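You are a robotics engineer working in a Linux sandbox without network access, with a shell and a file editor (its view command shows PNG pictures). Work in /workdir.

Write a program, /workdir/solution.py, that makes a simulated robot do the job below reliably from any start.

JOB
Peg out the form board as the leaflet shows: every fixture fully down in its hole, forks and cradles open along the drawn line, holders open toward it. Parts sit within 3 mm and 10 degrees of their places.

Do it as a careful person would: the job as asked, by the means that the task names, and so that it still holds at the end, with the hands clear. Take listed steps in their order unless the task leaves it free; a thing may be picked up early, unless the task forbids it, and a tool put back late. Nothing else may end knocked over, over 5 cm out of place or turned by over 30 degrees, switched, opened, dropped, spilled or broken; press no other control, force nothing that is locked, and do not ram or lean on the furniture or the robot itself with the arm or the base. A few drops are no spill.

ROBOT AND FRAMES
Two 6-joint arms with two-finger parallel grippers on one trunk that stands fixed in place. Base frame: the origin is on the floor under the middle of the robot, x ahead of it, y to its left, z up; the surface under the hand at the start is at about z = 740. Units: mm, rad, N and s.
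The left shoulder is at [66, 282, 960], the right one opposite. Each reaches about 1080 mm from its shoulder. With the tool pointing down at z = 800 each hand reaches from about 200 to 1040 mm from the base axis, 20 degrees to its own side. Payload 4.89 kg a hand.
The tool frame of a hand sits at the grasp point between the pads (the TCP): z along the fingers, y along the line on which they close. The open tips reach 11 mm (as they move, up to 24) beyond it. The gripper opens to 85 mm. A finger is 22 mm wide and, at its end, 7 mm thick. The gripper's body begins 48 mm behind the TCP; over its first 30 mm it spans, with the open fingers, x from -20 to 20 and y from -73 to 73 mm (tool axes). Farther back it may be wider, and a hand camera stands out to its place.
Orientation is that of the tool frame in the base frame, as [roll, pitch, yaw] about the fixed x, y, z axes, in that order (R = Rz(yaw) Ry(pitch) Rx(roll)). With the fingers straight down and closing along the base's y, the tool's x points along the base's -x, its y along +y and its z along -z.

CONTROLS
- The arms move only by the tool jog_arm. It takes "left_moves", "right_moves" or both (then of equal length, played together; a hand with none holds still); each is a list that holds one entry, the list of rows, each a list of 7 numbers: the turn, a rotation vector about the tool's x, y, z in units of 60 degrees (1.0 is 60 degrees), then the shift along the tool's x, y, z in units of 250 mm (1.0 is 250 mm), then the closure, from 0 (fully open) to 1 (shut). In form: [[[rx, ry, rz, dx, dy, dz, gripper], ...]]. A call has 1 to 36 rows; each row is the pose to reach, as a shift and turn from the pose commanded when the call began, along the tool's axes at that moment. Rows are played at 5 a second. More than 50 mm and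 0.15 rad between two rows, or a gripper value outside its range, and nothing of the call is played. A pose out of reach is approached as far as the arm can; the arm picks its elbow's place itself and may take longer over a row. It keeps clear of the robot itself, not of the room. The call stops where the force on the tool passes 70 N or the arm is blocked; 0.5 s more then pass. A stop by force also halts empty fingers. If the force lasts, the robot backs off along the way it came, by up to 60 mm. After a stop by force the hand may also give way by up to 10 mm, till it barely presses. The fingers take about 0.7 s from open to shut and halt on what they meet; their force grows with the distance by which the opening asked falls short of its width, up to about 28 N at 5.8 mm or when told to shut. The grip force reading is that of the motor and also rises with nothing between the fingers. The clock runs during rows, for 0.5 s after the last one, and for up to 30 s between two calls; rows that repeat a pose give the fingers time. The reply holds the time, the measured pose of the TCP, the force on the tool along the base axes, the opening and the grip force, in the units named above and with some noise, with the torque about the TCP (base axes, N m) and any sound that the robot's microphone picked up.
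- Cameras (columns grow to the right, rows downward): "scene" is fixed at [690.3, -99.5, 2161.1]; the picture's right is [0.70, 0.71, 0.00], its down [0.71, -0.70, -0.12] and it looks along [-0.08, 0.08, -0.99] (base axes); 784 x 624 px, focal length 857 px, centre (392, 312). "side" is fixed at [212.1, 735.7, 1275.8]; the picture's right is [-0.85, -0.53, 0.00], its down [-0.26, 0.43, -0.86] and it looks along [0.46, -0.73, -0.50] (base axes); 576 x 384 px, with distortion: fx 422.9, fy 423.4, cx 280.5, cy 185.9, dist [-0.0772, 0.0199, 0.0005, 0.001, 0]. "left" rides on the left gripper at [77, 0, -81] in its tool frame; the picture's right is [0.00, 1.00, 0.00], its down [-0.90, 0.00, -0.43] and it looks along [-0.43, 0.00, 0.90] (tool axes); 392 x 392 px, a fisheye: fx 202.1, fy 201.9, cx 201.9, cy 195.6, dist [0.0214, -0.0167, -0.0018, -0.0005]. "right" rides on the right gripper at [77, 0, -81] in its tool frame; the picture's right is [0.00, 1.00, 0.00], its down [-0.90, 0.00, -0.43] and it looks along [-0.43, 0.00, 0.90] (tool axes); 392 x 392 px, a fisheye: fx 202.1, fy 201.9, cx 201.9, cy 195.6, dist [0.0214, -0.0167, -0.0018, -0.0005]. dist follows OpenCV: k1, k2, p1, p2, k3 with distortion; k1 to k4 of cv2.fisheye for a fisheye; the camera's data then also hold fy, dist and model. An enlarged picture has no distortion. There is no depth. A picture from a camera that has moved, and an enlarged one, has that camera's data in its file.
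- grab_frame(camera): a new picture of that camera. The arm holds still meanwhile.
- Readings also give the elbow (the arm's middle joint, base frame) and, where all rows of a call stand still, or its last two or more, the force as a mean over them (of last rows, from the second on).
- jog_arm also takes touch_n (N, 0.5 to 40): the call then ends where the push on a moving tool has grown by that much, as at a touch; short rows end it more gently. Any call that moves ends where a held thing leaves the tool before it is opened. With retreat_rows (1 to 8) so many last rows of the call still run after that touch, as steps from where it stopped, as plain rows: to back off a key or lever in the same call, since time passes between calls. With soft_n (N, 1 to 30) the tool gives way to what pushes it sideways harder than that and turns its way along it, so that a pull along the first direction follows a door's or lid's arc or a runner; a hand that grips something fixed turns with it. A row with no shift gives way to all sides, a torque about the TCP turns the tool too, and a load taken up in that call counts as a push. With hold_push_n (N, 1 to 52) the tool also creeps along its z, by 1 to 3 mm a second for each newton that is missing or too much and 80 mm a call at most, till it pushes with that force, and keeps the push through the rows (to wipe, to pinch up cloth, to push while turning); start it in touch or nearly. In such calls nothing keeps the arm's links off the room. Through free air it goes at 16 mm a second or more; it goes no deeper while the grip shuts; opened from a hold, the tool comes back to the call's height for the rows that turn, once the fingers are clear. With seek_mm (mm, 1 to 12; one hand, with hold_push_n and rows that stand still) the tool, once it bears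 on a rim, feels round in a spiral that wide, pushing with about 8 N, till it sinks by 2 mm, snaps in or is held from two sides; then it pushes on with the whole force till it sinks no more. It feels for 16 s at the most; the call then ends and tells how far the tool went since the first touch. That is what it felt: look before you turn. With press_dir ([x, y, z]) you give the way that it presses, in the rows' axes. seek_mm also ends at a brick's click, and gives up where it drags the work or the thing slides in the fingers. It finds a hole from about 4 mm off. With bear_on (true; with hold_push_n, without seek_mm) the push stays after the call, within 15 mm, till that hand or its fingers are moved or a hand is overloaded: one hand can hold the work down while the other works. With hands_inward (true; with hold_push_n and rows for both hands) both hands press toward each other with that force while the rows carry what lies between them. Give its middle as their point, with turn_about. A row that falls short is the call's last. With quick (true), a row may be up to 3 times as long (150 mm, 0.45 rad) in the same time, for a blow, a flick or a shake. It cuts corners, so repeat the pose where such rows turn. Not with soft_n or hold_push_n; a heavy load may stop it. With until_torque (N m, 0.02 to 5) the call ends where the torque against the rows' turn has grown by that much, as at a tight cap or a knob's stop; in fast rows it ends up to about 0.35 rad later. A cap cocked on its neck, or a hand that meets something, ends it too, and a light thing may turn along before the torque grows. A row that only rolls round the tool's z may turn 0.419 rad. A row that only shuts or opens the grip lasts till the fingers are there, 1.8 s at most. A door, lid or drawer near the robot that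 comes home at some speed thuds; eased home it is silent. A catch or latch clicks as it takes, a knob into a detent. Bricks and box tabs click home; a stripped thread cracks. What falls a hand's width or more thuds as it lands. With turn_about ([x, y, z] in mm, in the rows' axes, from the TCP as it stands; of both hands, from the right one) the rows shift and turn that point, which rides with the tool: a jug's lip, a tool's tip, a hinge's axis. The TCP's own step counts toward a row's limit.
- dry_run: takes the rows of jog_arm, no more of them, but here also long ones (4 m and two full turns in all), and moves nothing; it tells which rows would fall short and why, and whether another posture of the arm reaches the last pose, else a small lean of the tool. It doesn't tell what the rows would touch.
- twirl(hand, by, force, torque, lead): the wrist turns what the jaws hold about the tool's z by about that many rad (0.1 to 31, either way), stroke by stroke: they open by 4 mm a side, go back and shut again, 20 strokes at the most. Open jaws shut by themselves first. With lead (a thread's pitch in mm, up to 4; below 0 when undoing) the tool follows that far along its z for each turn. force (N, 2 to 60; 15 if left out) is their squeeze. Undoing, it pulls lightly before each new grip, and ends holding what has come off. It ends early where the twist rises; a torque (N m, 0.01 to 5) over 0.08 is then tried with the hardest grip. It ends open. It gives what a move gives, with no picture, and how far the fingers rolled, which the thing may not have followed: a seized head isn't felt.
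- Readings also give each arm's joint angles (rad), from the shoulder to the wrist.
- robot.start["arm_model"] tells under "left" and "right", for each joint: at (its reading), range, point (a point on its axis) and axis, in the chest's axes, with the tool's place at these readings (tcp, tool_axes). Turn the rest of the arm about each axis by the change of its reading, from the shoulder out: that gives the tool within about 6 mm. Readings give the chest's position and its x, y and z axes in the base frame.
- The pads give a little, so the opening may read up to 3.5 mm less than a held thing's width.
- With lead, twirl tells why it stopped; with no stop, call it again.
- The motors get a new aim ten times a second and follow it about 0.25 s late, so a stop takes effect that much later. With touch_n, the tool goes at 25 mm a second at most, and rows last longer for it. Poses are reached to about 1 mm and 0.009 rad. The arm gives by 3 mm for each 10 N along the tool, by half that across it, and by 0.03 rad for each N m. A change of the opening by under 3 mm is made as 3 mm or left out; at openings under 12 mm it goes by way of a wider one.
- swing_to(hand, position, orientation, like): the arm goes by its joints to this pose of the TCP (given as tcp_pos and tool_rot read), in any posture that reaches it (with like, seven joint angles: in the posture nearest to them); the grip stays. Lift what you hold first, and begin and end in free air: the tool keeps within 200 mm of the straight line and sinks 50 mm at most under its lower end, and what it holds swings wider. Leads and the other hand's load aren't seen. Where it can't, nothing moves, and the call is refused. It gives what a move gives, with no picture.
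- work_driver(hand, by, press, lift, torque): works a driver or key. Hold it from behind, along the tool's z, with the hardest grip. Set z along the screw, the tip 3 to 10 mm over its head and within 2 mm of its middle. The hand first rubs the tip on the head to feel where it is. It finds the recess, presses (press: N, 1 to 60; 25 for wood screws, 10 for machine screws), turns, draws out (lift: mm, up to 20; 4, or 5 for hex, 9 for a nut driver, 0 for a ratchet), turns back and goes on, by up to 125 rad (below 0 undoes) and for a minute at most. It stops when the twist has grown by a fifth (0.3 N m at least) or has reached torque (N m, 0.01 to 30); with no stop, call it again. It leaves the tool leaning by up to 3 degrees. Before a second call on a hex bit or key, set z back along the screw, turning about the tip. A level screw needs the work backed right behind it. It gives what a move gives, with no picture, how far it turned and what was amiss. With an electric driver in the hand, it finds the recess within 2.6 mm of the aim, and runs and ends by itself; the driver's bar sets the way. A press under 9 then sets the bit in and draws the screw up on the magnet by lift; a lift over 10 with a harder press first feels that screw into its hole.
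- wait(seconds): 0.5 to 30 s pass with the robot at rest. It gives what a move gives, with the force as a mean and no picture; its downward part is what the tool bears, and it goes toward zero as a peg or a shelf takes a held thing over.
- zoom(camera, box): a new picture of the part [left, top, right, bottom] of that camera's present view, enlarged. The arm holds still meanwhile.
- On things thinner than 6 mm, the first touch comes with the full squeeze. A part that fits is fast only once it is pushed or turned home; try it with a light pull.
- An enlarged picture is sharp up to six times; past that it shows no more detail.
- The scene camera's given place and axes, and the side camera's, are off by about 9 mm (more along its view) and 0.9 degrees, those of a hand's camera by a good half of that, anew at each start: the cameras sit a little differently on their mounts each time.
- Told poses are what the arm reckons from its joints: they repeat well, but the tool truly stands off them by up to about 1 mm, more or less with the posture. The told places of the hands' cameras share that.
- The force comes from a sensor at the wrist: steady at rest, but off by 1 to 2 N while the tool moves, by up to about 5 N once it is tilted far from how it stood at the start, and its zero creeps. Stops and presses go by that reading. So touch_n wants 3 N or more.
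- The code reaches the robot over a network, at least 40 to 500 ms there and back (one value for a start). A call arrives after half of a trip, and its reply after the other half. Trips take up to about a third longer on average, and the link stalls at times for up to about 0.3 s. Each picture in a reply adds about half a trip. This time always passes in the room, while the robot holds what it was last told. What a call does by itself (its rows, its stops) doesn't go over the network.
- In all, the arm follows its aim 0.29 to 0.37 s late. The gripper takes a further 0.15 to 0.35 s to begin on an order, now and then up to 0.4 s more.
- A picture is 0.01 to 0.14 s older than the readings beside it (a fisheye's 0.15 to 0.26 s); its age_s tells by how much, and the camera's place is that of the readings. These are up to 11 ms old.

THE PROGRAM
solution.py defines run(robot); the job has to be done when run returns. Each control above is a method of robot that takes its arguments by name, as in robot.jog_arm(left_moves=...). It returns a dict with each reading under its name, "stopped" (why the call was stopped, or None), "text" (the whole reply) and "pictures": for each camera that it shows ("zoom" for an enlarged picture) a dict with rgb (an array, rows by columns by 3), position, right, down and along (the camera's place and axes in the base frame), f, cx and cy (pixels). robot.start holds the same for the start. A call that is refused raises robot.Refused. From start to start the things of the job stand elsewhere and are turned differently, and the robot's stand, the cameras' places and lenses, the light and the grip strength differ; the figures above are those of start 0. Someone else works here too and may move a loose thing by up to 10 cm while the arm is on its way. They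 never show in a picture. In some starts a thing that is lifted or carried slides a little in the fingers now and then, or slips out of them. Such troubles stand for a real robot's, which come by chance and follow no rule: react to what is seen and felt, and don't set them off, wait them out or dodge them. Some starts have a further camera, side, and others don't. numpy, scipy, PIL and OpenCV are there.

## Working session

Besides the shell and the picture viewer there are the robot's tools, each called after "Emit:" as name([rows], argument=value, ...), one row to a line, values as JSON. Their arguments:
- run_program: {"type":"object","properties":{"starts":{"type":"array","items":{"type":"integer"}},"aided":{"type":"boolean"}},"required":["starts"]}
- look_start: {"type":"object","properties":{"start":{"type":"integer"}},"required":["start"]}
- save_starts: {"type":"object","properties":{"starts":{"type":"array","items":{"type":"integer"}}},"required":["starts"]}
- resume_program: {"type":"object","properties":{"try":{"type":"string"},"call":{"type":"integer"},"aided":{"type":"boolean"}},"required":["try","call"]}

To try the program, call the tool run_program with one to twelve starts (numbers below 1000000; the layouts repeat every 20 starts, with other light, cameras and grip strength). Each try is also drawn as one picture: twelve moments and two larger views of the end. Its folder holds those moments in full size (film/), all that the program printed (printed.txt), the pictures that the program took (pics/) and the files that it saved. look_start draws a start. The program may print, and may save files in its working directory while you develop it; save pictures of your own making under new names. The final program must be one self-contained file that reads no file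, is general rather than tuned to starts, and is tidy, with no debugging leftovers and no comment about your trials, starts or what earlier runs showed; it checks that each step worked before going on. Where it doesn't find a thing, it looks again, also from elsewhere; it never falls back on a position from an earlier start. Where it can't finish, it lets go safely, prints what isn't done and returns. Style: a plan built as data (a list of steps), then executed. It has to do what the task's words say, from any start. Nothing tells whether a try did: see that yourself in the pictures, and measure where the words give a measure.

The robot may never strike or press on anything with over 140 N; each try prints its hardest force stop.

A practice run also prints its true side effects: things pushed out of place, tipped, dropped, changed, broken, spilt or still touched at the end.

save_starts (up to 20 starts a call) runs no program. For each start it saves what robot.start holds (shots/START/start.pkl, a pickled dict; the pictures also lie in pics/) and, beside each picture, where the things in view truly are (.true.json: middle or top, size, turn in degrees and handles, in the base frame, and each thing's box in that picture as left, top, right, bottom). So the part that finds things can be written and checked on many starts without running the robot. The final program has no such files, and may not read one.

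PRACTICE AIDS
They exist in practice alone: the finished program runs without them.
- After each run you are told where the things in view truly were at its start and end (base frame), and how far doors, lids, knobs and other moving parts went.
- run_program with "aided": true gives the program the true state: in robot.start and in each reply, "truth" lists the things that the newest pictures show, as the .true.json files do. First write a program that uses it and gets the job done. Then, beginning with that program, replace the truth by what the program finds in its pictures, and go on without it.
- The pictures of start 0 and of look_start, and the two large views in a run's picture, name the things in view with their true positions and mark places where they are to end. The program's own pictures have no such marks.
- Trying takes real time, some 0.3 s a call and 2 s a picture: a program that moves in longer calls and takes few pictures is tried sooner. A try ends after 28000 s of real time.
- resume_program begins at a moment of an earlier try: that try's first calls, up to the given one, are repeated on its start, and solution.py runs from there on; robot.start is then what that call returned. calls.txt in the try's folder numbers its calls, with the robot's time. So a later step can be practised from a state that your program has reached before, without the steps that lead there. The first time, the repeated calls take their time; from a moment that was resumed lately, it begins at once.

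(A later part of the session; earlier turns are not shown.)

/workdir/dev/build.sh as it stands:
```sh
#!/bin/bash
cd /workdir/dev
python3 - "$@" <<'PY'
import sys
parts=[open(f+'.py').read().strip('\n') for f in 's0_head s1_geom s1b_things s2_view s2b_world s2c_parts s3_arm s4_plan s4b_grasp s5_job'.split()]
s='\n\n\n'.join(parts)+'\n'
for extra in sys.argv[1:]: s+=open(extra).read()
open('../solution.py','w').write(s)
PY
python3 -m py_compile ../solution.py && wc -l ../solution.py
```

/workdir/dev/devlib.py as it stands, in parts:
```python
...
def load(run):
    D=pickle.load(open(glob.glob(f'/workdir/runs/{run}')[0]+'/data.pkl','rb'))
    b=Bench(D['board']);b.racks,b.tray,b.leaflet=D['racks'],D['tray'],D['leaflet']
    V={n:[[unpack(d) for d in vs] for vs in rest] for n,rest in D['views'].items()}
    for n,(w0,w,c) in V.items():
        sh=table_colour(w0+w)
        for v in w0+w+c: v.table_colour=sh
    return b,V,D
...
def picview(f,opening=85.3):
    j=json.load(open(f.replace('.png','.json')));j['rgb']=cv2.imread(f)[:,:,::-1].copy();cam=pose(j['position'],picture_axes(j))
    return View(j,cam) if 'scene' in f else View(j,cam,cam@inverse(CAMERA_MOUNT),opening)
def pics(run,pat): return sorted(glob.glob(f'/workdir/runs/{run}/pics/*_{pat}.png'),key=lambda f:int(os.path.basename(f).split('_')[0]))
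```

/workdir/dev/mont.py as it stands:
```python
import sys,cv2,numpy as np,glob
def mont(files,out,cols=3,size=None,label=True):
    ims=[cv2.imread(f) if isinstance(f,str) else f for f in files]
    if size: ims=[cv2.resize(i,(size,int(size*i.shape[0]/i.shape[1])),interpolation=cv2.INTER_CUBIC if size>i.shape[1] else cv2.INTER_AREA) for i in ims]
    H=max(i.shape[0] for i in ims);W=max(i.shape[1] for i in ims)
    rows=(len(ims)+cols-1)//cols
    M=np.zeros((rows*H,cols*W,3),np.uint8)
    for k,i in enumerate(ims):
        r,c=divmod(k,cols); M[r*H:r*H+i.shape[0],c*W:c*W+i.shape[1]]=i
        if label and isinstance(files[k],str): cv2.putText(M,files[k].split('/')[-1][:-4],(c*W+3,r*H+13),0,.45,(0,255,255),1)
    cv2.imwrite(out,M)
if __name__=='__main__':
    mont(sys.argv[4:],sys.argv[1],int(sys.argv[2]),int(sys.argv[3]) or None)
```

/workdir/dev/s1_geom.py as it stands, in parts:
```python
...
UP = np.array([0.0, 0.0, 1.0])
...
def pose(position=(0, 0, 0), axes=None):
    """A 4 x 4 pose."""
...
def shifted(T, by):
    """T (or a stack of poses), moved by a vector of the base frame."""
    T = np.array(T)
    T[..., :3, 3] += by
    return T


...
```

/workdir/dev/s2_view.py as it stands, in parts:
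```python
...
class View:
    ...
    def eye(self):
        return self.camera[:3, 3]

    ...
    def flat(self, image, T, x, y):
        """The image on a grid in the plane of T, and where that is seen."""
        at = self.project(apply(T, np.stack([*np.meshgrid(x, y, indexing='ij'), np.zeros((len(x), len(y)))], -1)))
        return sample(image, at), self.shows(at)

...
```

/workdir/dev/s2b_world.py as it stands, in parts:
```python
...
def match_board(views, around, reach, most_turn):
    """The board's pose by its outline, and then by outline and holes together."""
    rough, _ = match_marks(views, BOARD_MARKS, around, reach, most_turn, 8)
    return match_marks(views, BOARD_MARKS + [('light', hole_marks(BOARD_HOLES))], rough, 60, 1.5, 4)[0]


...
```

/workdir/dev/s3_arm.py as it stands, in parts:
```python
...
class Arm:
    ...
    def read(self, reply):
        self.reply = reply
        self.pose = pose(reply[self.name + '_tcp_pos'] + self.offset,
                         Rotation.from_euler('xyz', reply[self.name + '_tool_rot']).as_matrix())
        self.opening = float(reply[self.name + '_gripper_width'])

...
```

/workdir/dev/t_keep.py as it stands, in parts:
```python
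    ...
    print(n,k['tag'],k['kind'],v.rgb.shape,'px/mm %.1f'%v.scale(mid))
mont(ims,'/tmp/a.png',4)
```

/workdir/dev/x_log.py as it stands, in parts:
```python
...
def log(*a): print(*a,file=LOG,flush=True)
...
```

```bash
cd /workdir/dev; python3 - <<'E'
import re
for r in (51,52):
    L=open(f'../runs/018_start{r}/log.txt').read().split('\n');out=[]
    for l in L:
        w=l.split()
        if not w: continue
        if w[0]=='MOVE': out.append('\n'+w[3][:7]+' '+[x for x in w if '/' in x][1]+':')
        elif w[0]=='FAKE': out.append('F'+w[1])
        elif w[0]=='lower': out.append('low'+w[1].split(',')[2][:-1])
        elif w[0]=='hand' and out[-1].startswith('low'): out.append('see'+w[6].split('r')[0]+w[4])
        elif w[0]=='play': out.append('tw' if 'until' in l else 'seek' if 'seek' in l else 'p')
        elif w[0]=='TROUBLE': out.append('TROUBLE')
    print(r,' '.join(out))
E
```

```text
51 
pl:seat 0/0: F8 low7.6 see(0.5,0.0,7.6)o0.90 
pl:L89( 45/45: F14 low14.1 see(-0.2,-0.0,-0.1)o0.22 p seek tw p tw p tw p tw tw p p F10 low9.9 see(5.9,-0.0,4.1)o0.15 p seek tw p tw p tw p tw tw p p F7 low7.2 see(2.3,-0.0,2.6)o0.53 p seek tw p tw p tw p tw tw p p low0.9 TROUBLE 
pl:L89( 45/45: F18 low25.8 see(-4.2,0.3,12.2)o0.92 p seek TROUBLE 
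pl:L90( 45/45: F8 low7.8 see(5.6,-0.1,5.6)o0.87 
pl:seat 0/0: F14 low14.2 see(0.4,-0.0,14.8)o0.75 
pl:L89( 1/0: low-0.6 
pl:L90( 45/45: F10 low9.5 see(-4.0,0.2,5.3)o0.87 
sw:seat 1/0: F7 low6.9 see(0.4,-0.0,7.9)o0.70 
sw:seat 1/0: F18 low18.5 see(0.6,0.5,0.6)o0.63 F8 low8.6 see(0.5,0.0,8.7)o0.70 
sw:L90( 0/0: low-0.7 
sw:L90( 60/30: F14 low14.3 see(7.2,-0.0,12.2)o0.83 
cr:seat 0/0: F10 low10.7 see(0.2,0.1,10.0)o0.86 
cr:L89( 15/15: low0.1 
cr:L89( 45/45: TROUBLE 
cr:L89( 45/45: F7 low7.4 see(5.4,-0.1,4.9)o0.58 
po:up(7 0/0: F18 low17.2 see(0.8,-0.0,18.4)o0.85 
po:up(1 0/0: F8 low18.4 see(0.6,-0.2,8.4)o0.92 tw p 
po:seat 0/0: F14 low13.6 see(0.2,0.3,13.6)o0.82 
po:up(- 0/0: F10 low19.2 see(0.2,-0.1,9.7)o0.90 tw tw p 
fo:seat 0/0: F7 low6.6 see(-0.2,-0.2,6.4)o0.76 
fo:seat 0/0: F18 low18.6 see(-0.4,-0.1,17.8)o0.77 
fo:seat 1/0: F8 low8.2 see(-0.5,-0.2,7.5)o0.81 
fo:seat 0/0: F14 low14.3 see(-0.2,-0.0,13.7)o0.86 
fo:seat 0/0: F10 low10.4 see(-0.5,-0.1,9.7)o0.84 
fo:seat 0/0: F7 low7.6 see(-0.2,-0.1,6.4)o0.82 
fo:seat 0/0: F18 low18.2 see(-0.1,-0.2,17.3)o0.73
52 
pl:seat 0/0: F8 low8.0 see(0.1,0.0,7.9)o0.91 
pl:seat 0/0: F14 low13.7 see(-0.4,-0.0,-0.3)o0.57 p seek tw p tw p tw p tw tw p p F10 low10.1 see(0.1,0.0,9.9)o0.84 
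pl:L89( 45/45: F7 p TROUBLE 
pl:L89( 46/60: F18 low18.6 see(-15.8,0.1,9.0)o0.90 
sw:seat 0/0: F8 low8.5 see(0.3,0.0,9.2)o0.77 
sw:L90( 0/0: low-0.9 
sw:L89( 45/45: F14 low13.8 see(-8.7,0.2,8.9)o0.81 
sw:L89( 1/0: low0.3 
sw:L89( 45/45: F10 low11.2 see(-6.8,-0.1,6.5)o0.86 
cr:seat 0/0: F7 low7.3 see(-0.0,0.1,6.5)o0.87 
cr:seat 0/0: F18 low17.9 see(0.1,0.2,17.4)o0.88 
po:up(1 1/0: F8 low7.5 see(-0.0,0.3,7.9)o0.88 
po:seat 0/0: F14 low13.8 see(-0.0,-0.1,14.2)o0.94 
po:up(1 0/0: F10 low21.1 see(0.5,-0.1,10.6)o0.92 tw p 
po:up(- 1/0: F7 low17.6 see(0.1,-0.2,6.9)o0.87 tw p 
fo:seat 0/0: F18 low18.9 see(-0.6,-0.2,18.2)o0.62 
fo:seat 0/0: F8 low8.5 see(-0.5,-0.1,7.8)o0.71 
fo:seat 0/0: F14 low14.5 see(-0.6,0.1,14.0)o0.70 
fo:seat 0/0: F10 low10.9 see(-0.7,0.0,9.9)o0.75 
fo:seat 0/0: F7 low7.6 see(-0.6,0.2,6.8)o0.63 
fo:seat 0/0: F18 low18.4 see(-0.2,0.2,17.7)o0.66 
fo:seat 0/0: F8 low8.8 see(-0.4,-0.0,8.2)o0.69
```

```bash
cd /workdir/dev; ./build.sh; awk 'length>120' ../solution.py; grep -n "#" ../solution.py | grep -v -- "# --" | cut -c1-150; md5sum ../solution.py; cp ../solution.py ../dev_bak16/solution_clean1.py
```

```text
1880 ../solution.py
180:        # A face that lies against another piece makes the edge a seam or an inner corner.
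225:# A place is a row (0 nearest the robot), a column (0 on the right) and the yaw of the fixture's own x axis.
238:# In pictures a hole seems a little narrower than it is.
248:# For each colour: its hue, the width of that, and the saturation at which it is too pale.
501:        # Black plastic is as dark as a shadow, but redder than the table and bluer than the board.
529:            # The drawn line meets the middle of a hole's side, so the rim is taken on both sides of it.
753:# Seen from the side a holder looks alike both ways round, so one picture needs this lead to overrule what is known.
840:        # One picture tells little of distance, so the part is taken to be as far away as expected unless it has slid.
857:        # Blur makes a part seem a little too far away. Within that doubt it is taken to have slid straight down.
1135:            # Taking the reading as the new reference cancels the arm's sag on the next short move.
1343:        # Each grasp comes twice: with the hand's camera on either side.
1465:    # A part that lies among fitted fixtures comes first, even if some of them have to make way for a while.
1481:# Views of the board for calibration: heading, pitch, roll, distance and the point looked at.
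1485:# Camera places for a survey, from the middle of the ground; y counts toward the arm's own side.
1487:# Pieces of ground that are surveyed as one: middle (from the middle of the board) and half sizes.
1524:        # The last leg is a move of its own, so that it takes up the error of the long ones.
1583:        # Both arms are made to tell the same place for the board.
1707:        # A peg that is left twisted in a hole would take the board along when it is lifted.
1747:                # The part hangs lower in the fingers than it seemed to.
16b1926c2b03085aa5e9b71351fe233d  ../solution.py
```

Emit:
run_program(starts=[100,101,102,103,104,105,106,107,108,109])

```text
start 100: the program ran to its end; ended at 1257 s after 517 calls; force stops 0; side effects: none; picture: runs/019_start100/film.png
truly, at the start (base frame, mm): form board middle [655.0, -20.0, 749.0], turned -90.0 degrees; plug holder middle [537.0, 293.0, 761.0], turned -8.0 degrees; plug holder middle [569.0, 401.0, 750.0], turned -167.0 degrees; plug holder middle [683.0, 225.0, 770.0], turned -90.0 degrees; switch holder middle [571.0, 225.0, 770.0], turned -180.0 degrees; switch holder middle [686.0, 386.0, 754.0], turned -1.0 degrees; switch holder middle [739.0, 275.0, 770.0], turned -180.0 degrees; ferrite cradle middle [809.0, 214.0, 753.0], turned 23.0 degrees; ferrite cradle middle [627.0, 225.0, 768.0], turned 0.0 degrees; corner post middle [553.0, -232.0, 766.0], turned 155.0 degrees; corner post middle [498.0, -367.0, 750.0], turned -87.0 degrees; corner post middle [558.0, -414.0, 750.0], turned -87.0 degrees; corner post middle [717.0, -232.0, 766.0], turned -119.0 degrees; routing fork middle [683.0, -365.0, 777.0], turned -90.0 degrees; routing fork middle [739.0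, -315.0, 777.0], turned 0.0 degrees; routing fork middle [571.0, -315.0, 777.0], turned -90.0 degrees
truly, at the end (base frame, mm): form board middle [655.0, -20.0, 749.0], turned -90.0 degrees; plug holder middle [565.0, 137.0, 767.0], turned -90.0 degrees; plug holder middle [655.0, 138.0, 767.0], turned -90.0 degrees; plug holder middle [745.0, 137.0, 767.0], turned -90.0 degrees; switch holder middle [565.0, -177.0, 767.0], turned 90.0 degrees; switch holder middle [745.0, -177.0, 767.0], turned 90.0 degrees; switch holder middle [655.0, -177.0, 767.0], turned 90.0 degrees; ferrite cradle middle [745.0, 93.0, 765.0], turned 90.0 degrees; ferrite cradle middle [655.0, 92.0, 765.0], turned -89.0 degrees; corner post middle [565.0, 3.0, 773.0], turned 177.0 degrees; corner post middle [565.0, -88.0, 773.0], turned 179.0 degrees; corner post middle [745.0, -87.0, 773.0], turned 95.0 degrees; corner post middle [745.0, 3.0, 773.0], turned -85.0 degrees; routing fork middle [655.0, -133.0, 774.0], turned 90.0 degrees; routing fork middle [610.0, 3.0, 774.0], turned 0.0 degrees; routing fork middle [565.0, 48.0, 774.0], turned 90.0 degrees
The form board is pegged out.

start 101: the program ran to its end; ended at 1311 s after 688 calls; force stops 0; side effects: none; picture: runs/019_start101/film.png
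truly, at the start (base frame, mm): form board middle [655.0, -20.0, 749.0], turned -90.0 degrees; plug holder middle [491.0, 324.0, 750.0], turned 102.0 degrees; plug holder middle [810.0, 294.0, 750.0], turned -130.0 degrees; plug holder middle [769.0, 185.0, 751.0], turned 144.0 degrees; switch holder middle [589.0, 184.0, 751.0], turned 168.0 degrees; switch holder middle [656.0, 393.0, 751.0], turned 75.0 degrees; switch holder middle [739.0, 275.0, 770.0], turned 180.0 degrees; ferrite cradle middle [571.0, 275.0, 768.0], turned -90.0 degrees; ferrite cradle middle [627.0, 225.0, 768.0], turned 0.0 degrees; corner post middle [672.0, -233.0, 766.0], turned 130.0 degrees; corner post middle [610.0, -231.0, 766.0], turned -91.0 degrees; corner post middle [612.0, -397.0, 766.0], turned -77.0 degrees; corner post middle [760.0, -216.0, 757.0], turned 165.0 degrees; routing fork middle [683.0, -365.0, 777.0], turned -90.0 degrees; routing fork middle [739.0, -315.0, 777.0], turned 0.0 degrees; routing fork middle [571.0, -315.0, 777.0], turned -90.0 degrees
truly, at the end (base frame, mm): form board middle [655.0, -20.0, 749.0], turned -90.0 degrees; plug holder middle [655.0, 138.0, 767.0], turned -90.0 degrees; plug holder middle [565.0, 137.0, 767.0], turned -90.0 degrees; plug holder middle [745.0, 137.0, 767.0], turned -90.0 degrees; switch holder middle [655.0, -177.0, 767.0], turned 90.0 degrees; switch holder middle [745.0, -178.0, 767.0], turned 90.0 degrees; switch holder middle [565.0, -177.0, 767.0], turned 90.0 degrees; ferrite cradle middle [655.0, 93.0, 765.0], turned -90.0 degrees; ferrite cradle middle [745.0, 93.0, 765.0], turned -90.0 degrees; corner post middle [565.0, 3.0, 773.0], turned -176.0 degrees; corner post middle [745.0, -87.0, 773.0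], turned -2.0 degrees; corner post middle [565.0, -88.0, 773.0], turned -5.0 degrees; corner post middle [745.0, 3.0, 773.0], turned 92.0 degrees; routing fork middle [610.0, 3.0, 774.0], turned -180.0 degrees; routing fork middle [700.0, -88.0, 774.0], turned 0.0 degrees; routing fork middle [565.0, 47.0, 774.0], turned 90.0 degrees
fork: the part slipped out of the fingers
fork: the part slipped out of the fingers
fork: the part was not where it had been
The form board is pegged out.

start 102: the program ran to its end; ended at 1020 s after 466 calls; force stops 0; side effects: none; picture: runs/019_start102/film.png
truly, at the start (base frame, mm): form board middle [655.0, -20.0, 749.0], turned -90.0 degrees; plug holder middle [536.0, 207.0, 761.0], turned -128.0 degrees; plug holder middle [688.0, 413.0, 751.0], turned 95.0 degrees; plug holder middle [685.0, 226.0, 770.0], turned -90.0 degrees; switch holder middle [579.0, 183.0, 757.0], turned -3.0 degrees; switch holder middle [778.0, 401.0, 751.0], turned -111.0 degrees; switch holder middle [740.0, 276.0, 770.0], turned -180.0 degrees; ferrite cradle middle [572.0, 276.0, 768.0], turned -90.0 degrees; ferrite cradle middle [729.0, 184.0, 754.0], turned 175.0 degrees; corner post middle [498.0, -360.0, 750.0], turned -89.0 degrees; corner post middle [774.0, -233.0, 766.0], turned 8.0 degrees; corner post middle [627.0, -315.0, 776.0], turned -90.0 degrees; corner post middle [575.0, -397.0, 766.0], turned -61.0 degrees; routing fork middle [683.0, -365.0, 777.0], turned -90.0 degrees; routing fork middle [739.0, -315.0, 777.0], turned 0.0 degrees; routing fork middle [571.0, -315.0, 777.0], turned -90.0 degrees
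truly, at the end (base frame, mm): form board middle [655.0, -20.0, 749.0], turned -90.0 degrees; plug holder middle [745.0, 138.0, 767.0], turned -90.0 degrees; plug holder middle [565.0, 138.0, 767.0], turned -90.0 degrees; plug holder middle [655.0, 138.0, 767.0], turned -90.0 degrees; switch holder middle [745.0, -177.0, 767.0], turned 90.0 degrees; switch holder middle [655.0, -177.0, 767.0], turned 90.0 degrees; switch holder middle [565.0, -177.0, 767.0], turned 90.0 degrees; ferrite cradle middle [655.0, 92.0, 765.0], turned -90.0 degrees; ferrite cradle middle [745.0, 93.0, 765.0], turned -91.0 degrees; corner post middle [745.0, 3.0, 773.0], turned -177.0 degrees; corner post middle [745.0, -87.0, 773.0], turned 3.0 degrees; corner post middle [565.0, -87.0, 773.0], turned -89.0 degrees; corner post middle [565.0, 3.0, 773.0], turned -92.0 degrees; routing fork middle [655.0, -133.0, 774.0], turned 90.0 degrees; routing fork middle [610.0, 3.0, 774.0], turned 0.0 degrees; routing fork middle [565.0, 47.0, 774.0], turned 90.0 degrees
The form board is pegged out.

start 103: the program ran to its end; ended at 1089 s after 539 calls; force stops 0; side effects: none; picture: runs/019_start103/film.png
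truly, at the start (base frame, mm): form board middle [605.0, -70.0, 749.0], turned -90.0 degrees; plug holder middle [676.0, 308.0, 761.0], turned -44.0 degrees; plug holder middle [487.0, 149.0, 761.0], turned -167.0 degrees; plug holder middle [635.0, 162.0, 770.0], turned -94.0 degrees; switch holder middle [555.0, 308.0, 761.0], turned -49.0 degrees; switch holder middle [494.0, 309.0, 761.0], turned 86.0 degrees; switch holder middle [571.0, 333.0, 751.0], turned -25.0 degrees; ferrite cradle middle [527.0, 219.0, 768.0], turned -94.0 degrees; ferrite cradle middle [580.0, 166.0, 768.0], turned -4.0 degrees; corner post middle [514.0, -453.0, 750.0], turned -76.0 degrees; corner post middle [584.0, -448.0, 766.0], turned -85.0 degrees; corner post middle [623.0, -448.0, 766.0], turned -112.0 degrees; corner post middle [485.0, -336.0, 766.0], turned -96.0 degrees; routing fork middle [633.0, -415.0, 777.0], turned -90.0 degrees; routing fork middle [689.0, -365.0, 777.0], turned 0.0 degrees; routing fork middle [521.0, -365.0, 777.0], turned -90.0 degrees
truly, at the end (base frame, mm): form board middle [605.0, -70.0, 749.0], turned -90.0 degrees; plug holder middle [515.0, 88.0, 767.0], turned -90.0 degrees; plug holder middle [605.0, 87.0, 767.0], turned -90.0 degrees; plug holder middle [695.0, 87.0, 767.0], turned -90.0 degrees; switch holder middle [515.0, -227.0, 767.0], turned 90.0 degrees; switch holder middle [605.0, -227.0, 767.0], turned 89.0 degrees; switch holder middle [695.0, -228.0, 767.0], turned 90.0 degrees; ferrite cradle middle [605.0, 42.0, 765.0], turned -90.0 degrees; ferrite cradle middle [695.0, 42.0, 765.0], turned -90.0 degrees; corner post middle [695.0, -48.0, 773.0], turned -85.0 degrees; corner post middle [515.0, -47.0, 773.0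], turned 95.0 degrees; corner post middle [515.0, -137.0, 773.0], turned 177.0 degrees; corner post middle [695.0, -138.0, 773.0], turned -95.0 degrees; routing fork middle [605.0, -183.0, 774.0], turned 89.0 degrees; routing fork middle [560.0, -48.0, 774.0], turned 0.0 degrees; routing fork middle [515.0, -3.0, 774.0], turned 90.0 degrees
post: the part is not as it was put
The form board is pegged out.

start 104: the program ran to its end; ended at 1325 s after 608 calls; force stops 0; side effects: none; picture: runs/019_start104/film.png
truly, at the start (base frame, mm): form board middle [655.0, 30.0, 749.0], turned -90.0 degrees; plug holder middle [621.0, 455.0, 751.0], turned -113.0 degrees; plug holder middle [695.0, 442.0, 750.0], turned 11.0 degrees; plug holder middle [738.0, 241.0, 761.0], turned 72.0 degrees; switch holder middle [536.0, 266.0, 761.0], turned 176.0 degrees; switch holder middle [827.0, 400.0, 754.0], turned -77.0 degrees; switch holder middle [739.0, 325.0, 770.0], turned -180.0 degrees; ferrite cradle middle [502.0, 337.0, 750.0], turned -104.0 degrees; ferrite cradle middle [627.0, 375.0, 768.0], turned 175.0 degrees; corner post middle [577.0, -210.0, 775.0], turned -91.0 degrees; corner post middle [684.0, -348.0, 766.0], turned -103.0 degrees; corner post middle [632.0, -262.0, 775.0], turned -91.0 degrees; corner post middle [689.0, -213.0, 775.0], turned -1.0 degrees; routing fork middle [687.0, -313.0, 777.0], turned -91.0 degrees; routing fork middle [744.0, -264.0, 777.0], turned -1.0 degrees; routing fork middle [576.0, -260.0, 777.0], turned -91.0 degrees
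truly, at the end (base frame, mm): form board middle [655.0, 30.0, 749.0], turned -90.0 degrees; plug holder middle [655.0, 187.0, 767.0], turned -90.0 degrees; plug holder middle [745.0, 188.0, 767.0], turned -90.0 degrees; plug holder middle [565.0, 188.0, 767.0], turned -90.0 degrees; switch holder middle [655.0, -128.0, 767.0], turned 90.0 degrees; switch holder middle [745.0, -127.0, 767.0], turned 90.0 degrees; switch holder middle [565.0, -127.0, 767.0], turned 90.0 degrees; ferrite cradle middle [745.0, 142.0, 765.0], turned 90.0 degrees; ferrite cradle middle [655.0, 142.0, 765.0], turned 90.0 degrees; corner post middle [745.0, -38.0, 773.0], turned -89.0 degrees; corner post middle [565.0, 53.0, 773.0], turned 5.0 degrees; corner post middle [745.0, 53.0, 773.0], turned -90.0 degrees; corner post middle [565.0, -38.0, 773.0], turned 0.0 degrees; routing fork middle [655.0, -82.0, 774.0], turned 90.0 degrees; routing fork middle [700.0, 52.0, 774.0], turned 0.0 degrees; routing fork middle [565.0, 97.0, 774.0], turned -90.0 degrees
plug holder: the part slipped out of the fingers
fork: the part slipped out of the fingers
The form board is pegged out.

start 105: the program ran to its end; ended at 1024 s after 504 calls; force stops 0; side effects: none; picture: runs/019_start105/film.png
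truly, at the start (base frame, mm): form board middle [755.0, 80.0, 749.0], turned -90.0 degrees; plug holder middle [671.0, 425.0, 770.0], turned -90.0 degrees; plug holder middle [805.0, 493.0, 750.0], turned -152.0 degrees; plug holder middle [783.0, 325.0, 770.0], turned -90.0 degrees; switch holder middle [769.0, 281.0, 754.0], turned -111.0 degrees; switch holder middle [761.0, 494.0, 751.0], turned 73.0 degrees; switch holder middle [874.0, 301.0, 761.0], turned -12.0 degrees; ferrite cradle middle [584.0, 364.0, 753.0], turned 28.0 degrees; ferrite cradle middle [913.0, 364.0, 750.0], turned -115.0 degrees; corner post middle [851.0, -299.0, 766.0], turned 91.0 degrees; corner post middle [671.0, -265.0, 775.0], turned 0.0 degrees; corner post middle [727.0, -215.0, 775.0], turned -90.0 degrees; corner post middle [783.0, -165.0, 775.0], turned 0.0 degrees; routing fork middle [783.0, -265.0, 777.0], turned -90.0 degrees; routing fork middle [839.0, -215.0, 777.0], turned 0.0 degrees; routing fork middle [671.0, -215.0, 777.0], turned -90.0 degrees
truly, at the end (base frame, mm): form board middle [755.0, 80.0, 749.0], turned -90.0 degrees; plug holder middle [845.0, 237.0, 767.0], turned -90.0 degrees; plug holder middle [665.0, 238.0, 767.0], turned -90.0 degrees; plug holder middle [755.0, 238.0, 767.0], turned -90.0 degrees; switch holder middle [665.0, -77.0, 767.0], turned 90.0 degrees; switch holder middle [845.0, -77.0, 767.0], turned 89.0 degrees; switch holder middle [755.0, -77.0, 767.0], turned 90.0 degrees; ferrite cradle middle [755.0, 193.0, 765.0], turned -89.0 degrees; ferrite cradle middle [845.0, 193.0, 765.0], turned -90.0 degrees; corner post middle [845.0, 103.0, 773.0], turned 4.0 degrees; corner post middle [665.0, 103.0, 773.0], turned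 1.0 degrees; corner post middle [665.0, 13.0, 773.0], turned -89.0 degrees; corner post middle [845.0, 13.0, 773.0], turned 1.0 degrees; routing fork middle [755.0, -32.0, 774.0], turned -90.0 degrees; routing fork middle [800.0, 103.0, 774.0], turned 0.0 degrees; routing fork middle [665.0, 148.0, 774.0], turned -90.0 degrees
The form board is pegged out.

start 106: the program ran to its end; ended at 1094 s after 475 calls; force stops 0; side effects: none; picture: runs/019_start106/film.png
truly, at the start (base frame, mm): form board middle [755.0, 30.0, 749.0], turned -90.0 degrees; plug holder middle [732.0, 452.0, 751.0], turned 62.0 degrees; plug holder middle [727.0, 325.0, 770.0], turned 0.0 degrees; plug holder middle [783.0, 275.0, 770.0], turned -90.0 degrees; switch holder middle [692.0, 234.0, 756.0], turned 111.0 degrees; switch holder middle [763.0, 456.0, 751.0], turned -112.0 degrees; switch holder middle [917.0, 395.0, 754.0], turned 104.0 degrees; ferrite cradle middle [912.0, 294.0, 753.0], turned 28.0 degrees; ferrite cradle middle [604.0, 354.0, 753.0], turned -168.0 degrees; corner post middle [671.0, -215.0, 775.0], turned -90.0 degrees; corner post middle [671.0, -315.0, 775.0], turned 0.0 degrees; corner post middle [727.0, -265.0, 775.0], turned -90.0 degrees; corner post middle [855.0, -181.0, 766.0], turned 6.0 degrees; routing fork middle [783.0, -315.0, 777.0], turned -90.0 degrees; routing fork middle [839.0, -265.0, 777.0], turned 0.0 degrees; routing fork middle [671.0, -265.0, 777.0], turned -90.0 degrees
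truly, at the end (base frame, mm): form board middle [755.0, 30.0, 749.0], turned -90.0 degrees; plug holder middle [755.0, 188.0, 767.0], turned -90.0 degrees; plug holder middle [665.0, 187.0, 767.0], turned -89.0 degrees; plug holder middle [845.0, 187.0, 767.0], turned -90.0 degrees; switch holder middle [665.0, -127.0, 767.0], turned 90.0 degrees; switch holder middle [755.0, -127.0, 767.0], turned 90.0 degrees; switch holder middle [845.0, -127.0, 767.0], turned 91.0 degrees; ferrite cradle middle [845.0, 142.0, 765.0], turned 91.0 degrees; ferrite cradle middle [755.0, 142.0, 765.0], turned 91.0 degrees; corner post middle [665.0, -38.0, 773.0], turned -90.0 degrees; corner post middle [845.0, 53.0, 773.0], turned 0.0 degrees; corner post middle [665.0, 53.0, 773.0], turned -89.0 degrees; corner post middle [845.0, -37.0, 773.0], turned -4.0 degrees; routing fork middle [755.0, -83.0, 774.0], turned 90.0 degrees; routing fork middle [710.0, 53.0, 774.0], turned 0.0 degrees; routing fork middle [665.0, 98.0, 774.0], turned -90.0 degrees
The form board is pegged out.

start 107: the program ran to its end; ended at 938 s after 468 calls; force stops 0; side effects: none; picture: runs/019_start107/film.png
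truly, at the start (base frame, mm): form board middle [705.0, 30.0, 749.0], turned -90.0 degrees; plug holder middle [638.0, 464.0, 751.0], turned -71.0 degrees; plug holder middle [824.0, 333.0, 761.0], turned 44.0 degrees; plug holder middle [733.0, 275.0, 770.0], turned -90.0 degrees; switch holder middle [621.0, 275.0, 770.0], turned -180.0 degrees; switch holder middle [807.0, 232.0, 756.0], turned 91.0 degrees; switch holder middle [793.0, 462.0, 754.0], turned 171.0 degrees; ferrite cradle middle [621.0, 325.0, 768.0], turned -90.0 degrees; ferrite cradle middle [677.0, 275.0, 768.0], turned 0.0 degrees; corner post middle [644.0, -166.0, 757.0], turned 96.0 degrees; corner post middle [621.0, -315.0, 776.0], turned 0.0 degrees; corner post middle [677.0, -265.0, 776.0], turned -90.0 degrees; corner post middle [769.0, -166.0, 757.0], turned -84.0 degrees; routing fork middle [733.0, -315.0, 777.0], turned -90.0 degrees; routing fork middle [789.0, -265.0, 777.0], turned 0.0 degrees; routing fork middle [621.0, -265.0, 777.0], turned -90.0 degrees
truly, at the end (base frame, mm): form board middle [705.0, 30.0, 749.0], turned -90.0 degrees; plug holder middle [795.0, 188.0, 767.0], turned -90.0 degrees; plug holder middle [615.0, 188.0, 767.0], turned -90.0 degrees; plug holder middle [705.0, 188.0, 767.0], turned -90.0 degrees; switch holder middle [615.0, -127.0, 767.0], turned 91.0 degrees; switch holder middle [705.0, -127.0, 767.0], turned 90.0 degrees; switch holder middle [795.0, -128.0, 767.0], turned 90.0 degrees; ferrite cradle middle [705.0, 142.0, 765.0], turned 90.0 degrees; ferrite cradle middle [795.0, 142.0, 765.0], turned -90.0 degrees; corner post middle [795.0, -38.0, 773.0], turned 2.0 degrees; corner post middle [615.0, -37.0, 773.0], turned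 0.0 degrees; corner post middle [795.0, 53.0, 773.0], turned -90.0 degrees; corner post middle [615.0, 52.0, 773.0], turned -88.0 degrees; routing fork middle [705.0, -83.0, 774.0], turned 90.0 degrees; routing fork middle [660.0, 52.0, 774.0], turned 0.0 degrees; routing fork middle [615.0, 98.0, 774.0], turned -90.0 degrees
The form board is pegged out.

start 108: the program ran to its end; ended at 995 s after 536 calls; force stops 0; side effects: none; picture: runs/019_start108/film.png
truly, at the start (base frame, mm): form board middle [705.0, 30.0, 749.0], turned -90.0 degrees; plug holder middle [621.0, 375.0, 770.0], turned -90.0 degrees; plug holder middle [677.0, 325.0, 770.0], turned 0.0 degrees; plug holder middle [825.0, 372.0, 761.0], turned -56.0 degrees; switch holder middle [621.0, 275.0, 770.0], turned 180.0 degrees; switch holder middle [868.0, 243.0, 754.0], turned 95.0 degrees; switch holder middle [722.0, 431.0, 751.0], turned -168.0 degrees; ferrite cradle middle [621.0, 325.0, 768.0], turned -90.0 degrees; ferrite cradle middle [709.0, 232.0, 750.0], turned 65.0 degrees; corner post middle [627.0, -183.0, 766.0], turned 77.0 degrees; corner post middle [589.0, -334.0, 766.0], turned 110.0 degrees; corner post middle [677.0, -265.0, 775.0], turned -90.0 degrees; corner post middle [733.0, -215.0, 775.0], turned 0.0 degrees; routing fork middle [733.0, -315.0, 777.0], turned -90.0 degrees; routing fork middle [789.0, -265.0, 777.0], turned 0.0 degrees; routing fork middle [621.0, -265.0, 777.0], turned -90.0 degrees
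truly, at the end (base frame, mm): form board middle [705.0, 30.0, 749.0], turned -90.0 degrees; plug holder middle [795.0, 188.0, 767.0], turned -90.0 degrees; plug holder middle [705.0, 188.0, 767.0], turned -90.0 degrees; plug holder middle [615.0, 187.0, 767.0], turned -90.0 degrees; switch holder middle [615.0, -127.0, 767.0], turned 90.0 degrees; switch holder middle [795.0, -128.0, 767.0], turned 90.0 degrees; switch holder middle [705.0, -127.0, 767.0], turned 90.0 degrees; ferrite cradle middle [795.0, 142.0, 765.0], turned 90.0 degrees; ferrite cradle middle [705.0, 142.0, 765.0], turned 91.0 degrees; corner post middle [615.0, 53.0, 773.0], turned 91.0 degrees; corner post middle [795.0, 53.0, 773.0], turned 92.0 degrees; corner post middle [615.0, -37.0, 773.0], turned -89.0 degrees; corner post middle [795.0, -37.0, 773.0], turned 1.0 degrees; routing fork middle [705.0, -83.0, 774.0], turned 90.0 degrees; routing fork middle [660.0, 53.0, 774.0], turned 0.0 degrees; routing fork middle [615.0, 97.0, 774.0], turned -90.0 degrees
plug holder: the part slipped out of the fingers
cradle: the part slipped out of the fingers
The form board is pegged out.

start 109: the program ran to its end; ended at 1066 s after 523 calls; force stops 0; side effects: none; picture: runs/019_start109/film.png
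truly, at the start (base frame, mm): form board middle [605.0, 80.0, 749.0], turned -90.0 degrees; plug holder middle [486.0, 447.0, 761.0], turned -89.0 degrees; plug holder middle [577.0, 375.0, 770.0], turned 0.0 degrees; plug holder middle [726.0, 299.0, 751.0], turned -92.0 degrees; switch holder middle [633.0, 375.0, 770.0], turned -95.0 degrees; switch holder middle [657.0, 489.0, 754.0], turned -171.0 degrees; switch holder middle [689.0, 375.0, 770.0], turned -180.0 degrees; ferrite cradle middle [521.0, 375.0, 768.0], turned -90.0 degrees; ferrite cradle middle [588.0, 505.0, 753.0], turned 100.0 degrees; corner post middle [495.0, -116.0, 757.0], turned -176.0 degrees; corner post middle [701.0, -125.0, 757.0], turned -61.0 degrees; corner post middle [577.0, -215.0, 776.0], turned -90.0 degrees; corner post middle [805.0, -209.0, 766.0], turned 42.0 degrees; routing fork middle [633.0, -265.0, 777.0], turned -90.0 degrees; routing fork middle [689.0, -215.0, 777.0], turned 0.0 degrees; routing fork middle [521.0, -215.0, 777.0], turned -90.0 degrees
truly, at the end (base frame, mm): form board middle [605.0, 80.0, 749.0], turned -90.0 degrees; plug holder middle [605.0, 238.0, 767.0], turned -90.0 degrees; plug holder middle [695.0, 238.0, 767.0], turned -90.0 degrees; plug holder middle [515.0, 238.0, 767.0], turned -90.0 degrees; switch holder middle [605.0, -77.0, 767.0], turned 90.0 degrees; switch holder middle [515.0, -77.0, 767.0], turned 90.0 degrees; switch holder middle [695.0, -77.0, 767.0], turned 90.0 degrees; ferrite cradle middle [605.0, 193.0, 765.0], turned 90.0 degrees; ferrite cradle middle [695.0, 193.0, 765.0], turned 90.0 degrees; corner post middle [695.0, 103.0, 773.0], turned -90.0 degrees; corner post middle [515.0, 13.0, 773.0],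 turned -93.0 degrees; corner post middle [695.0, 12.0, 773.0], turned -90.0 degrees; corner post middle [515.0, 103.0, 773.0], turned 94.0 degrees; routing fork middle [605.0, -32.0, 774.0], turned -90.0 degrees; routing fork middle [560.0, 103.0, 774.0], turned 0.0 degrees; routing fork middle [515.0, 147.0, 774.0], turned -89.0 degrees
The form board is pegged out.
```

```bash
cd /workdir/dev; cat > t_end.py <<'E'
from devlib import *
ims=[]
for d in sorted(glob.glob('/workdir/runs/'+sys.argv[1])):
    run=os.path.basename(d);f=pics(run,'zoom')[-7:]
    wide=picview(f[0]);tiles=[picview(x) for x in f[1:]]
    ray=wide.camera[:3,2];c=wide.eye+ray*(758-wide.eye[2])/ray[2]
    b=match_board([wide],pose(c),120,8)
    x=np.arange(135,-135,-0.5);y=np.arange(200,-200,-0.5);T=shifted(b,15*UP)
    img,_=wide.flat(wide.rgb,T,x,y);img=img.copy()
    for v in tiles:
        p,seen=v.flat(v.rgb,T,x,y);img[seen]=p[seen]
    img=cv2.resize(img[:,:,::-1],None,fx=.62,fy=.62,interpolation=cv2.INTER_AREA)
    cv2.putText(img,run[9:],(4,16),0,0.6,(255,255,255),2);ims.append(img)
while len(ims)%3: ims.append(ims[0]*0)
cv2.imwrite('/tmp/a.png',np.vstack([np.hstack(ims[i:i+3]) for i in range(0,len(ims),3)]))
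E
OMP_NUM_THREADS=1 python3 t_end.py '019*'
```

```text
(no output)
```

View /tmp/a.png

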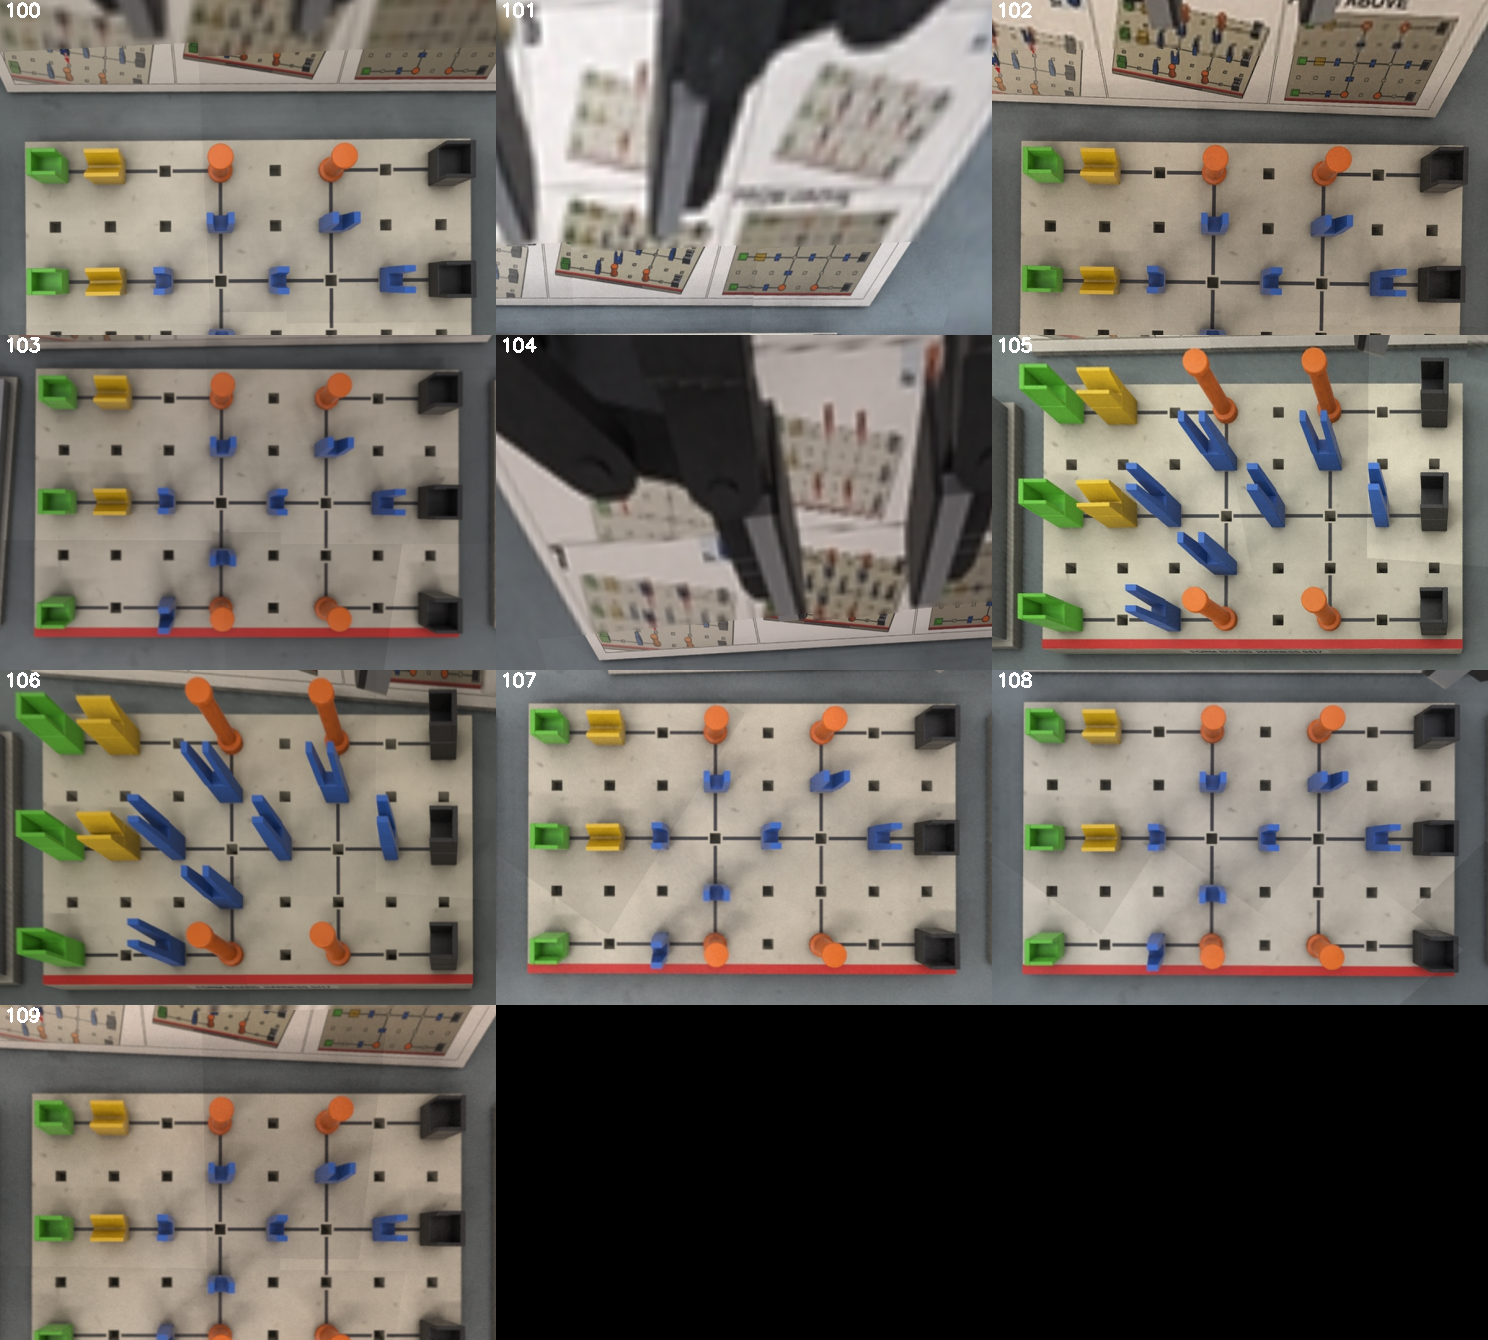

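```bash
cd /workdir/dev; cat > t_end.py <<'E'
from devlib import *
ims=[]
for arg in sys.argv[2:]:
    n,bx,by=map(int,arg.split(','))
    run='%s_start%d'%(sys.argv[1],n);f=pics(run,'zoom')[-7:]
    wide=picview(f[0]);tiles=[picview(x) for x in f[1:]]
    x=np.arange(140,-140,-0.5);y=np.arange(205,-205,-0.5);T=pose((bx,by,773))
    img,_=wide.flat(wide.rgb,T,x,y);img=img.copy()
    for v in tiles:
        p,seen=v.flat(v.rgb,T,x,y);img[seen]=p[seen]
    img=cv2.resize(img[:,:,::-1],None,fx=.52,fy=.52,interpolation=cv2.INTER_AREA)
    cv2.putText(img,str(n),(4,16),0,0.6,(255,255,255),2);ims.append(img)
while len(ims)%3: ims.append(ims[0]*0)
cv2.imwrite('/tmp/a.png',np.vstack([np.hstack(ims[i:i+3]) for i in range(0,len(ims),3)]))
E
OMP_NUM_THREADS=1 python3 t_end.py 019 100,655,-20 101,655,-20 102,655,-20 104,655,30 109,605,80; md5sum ../solution.py
```

```text
16b1926c2b03085aa5e9b71351fe233d  ../solution.py
```

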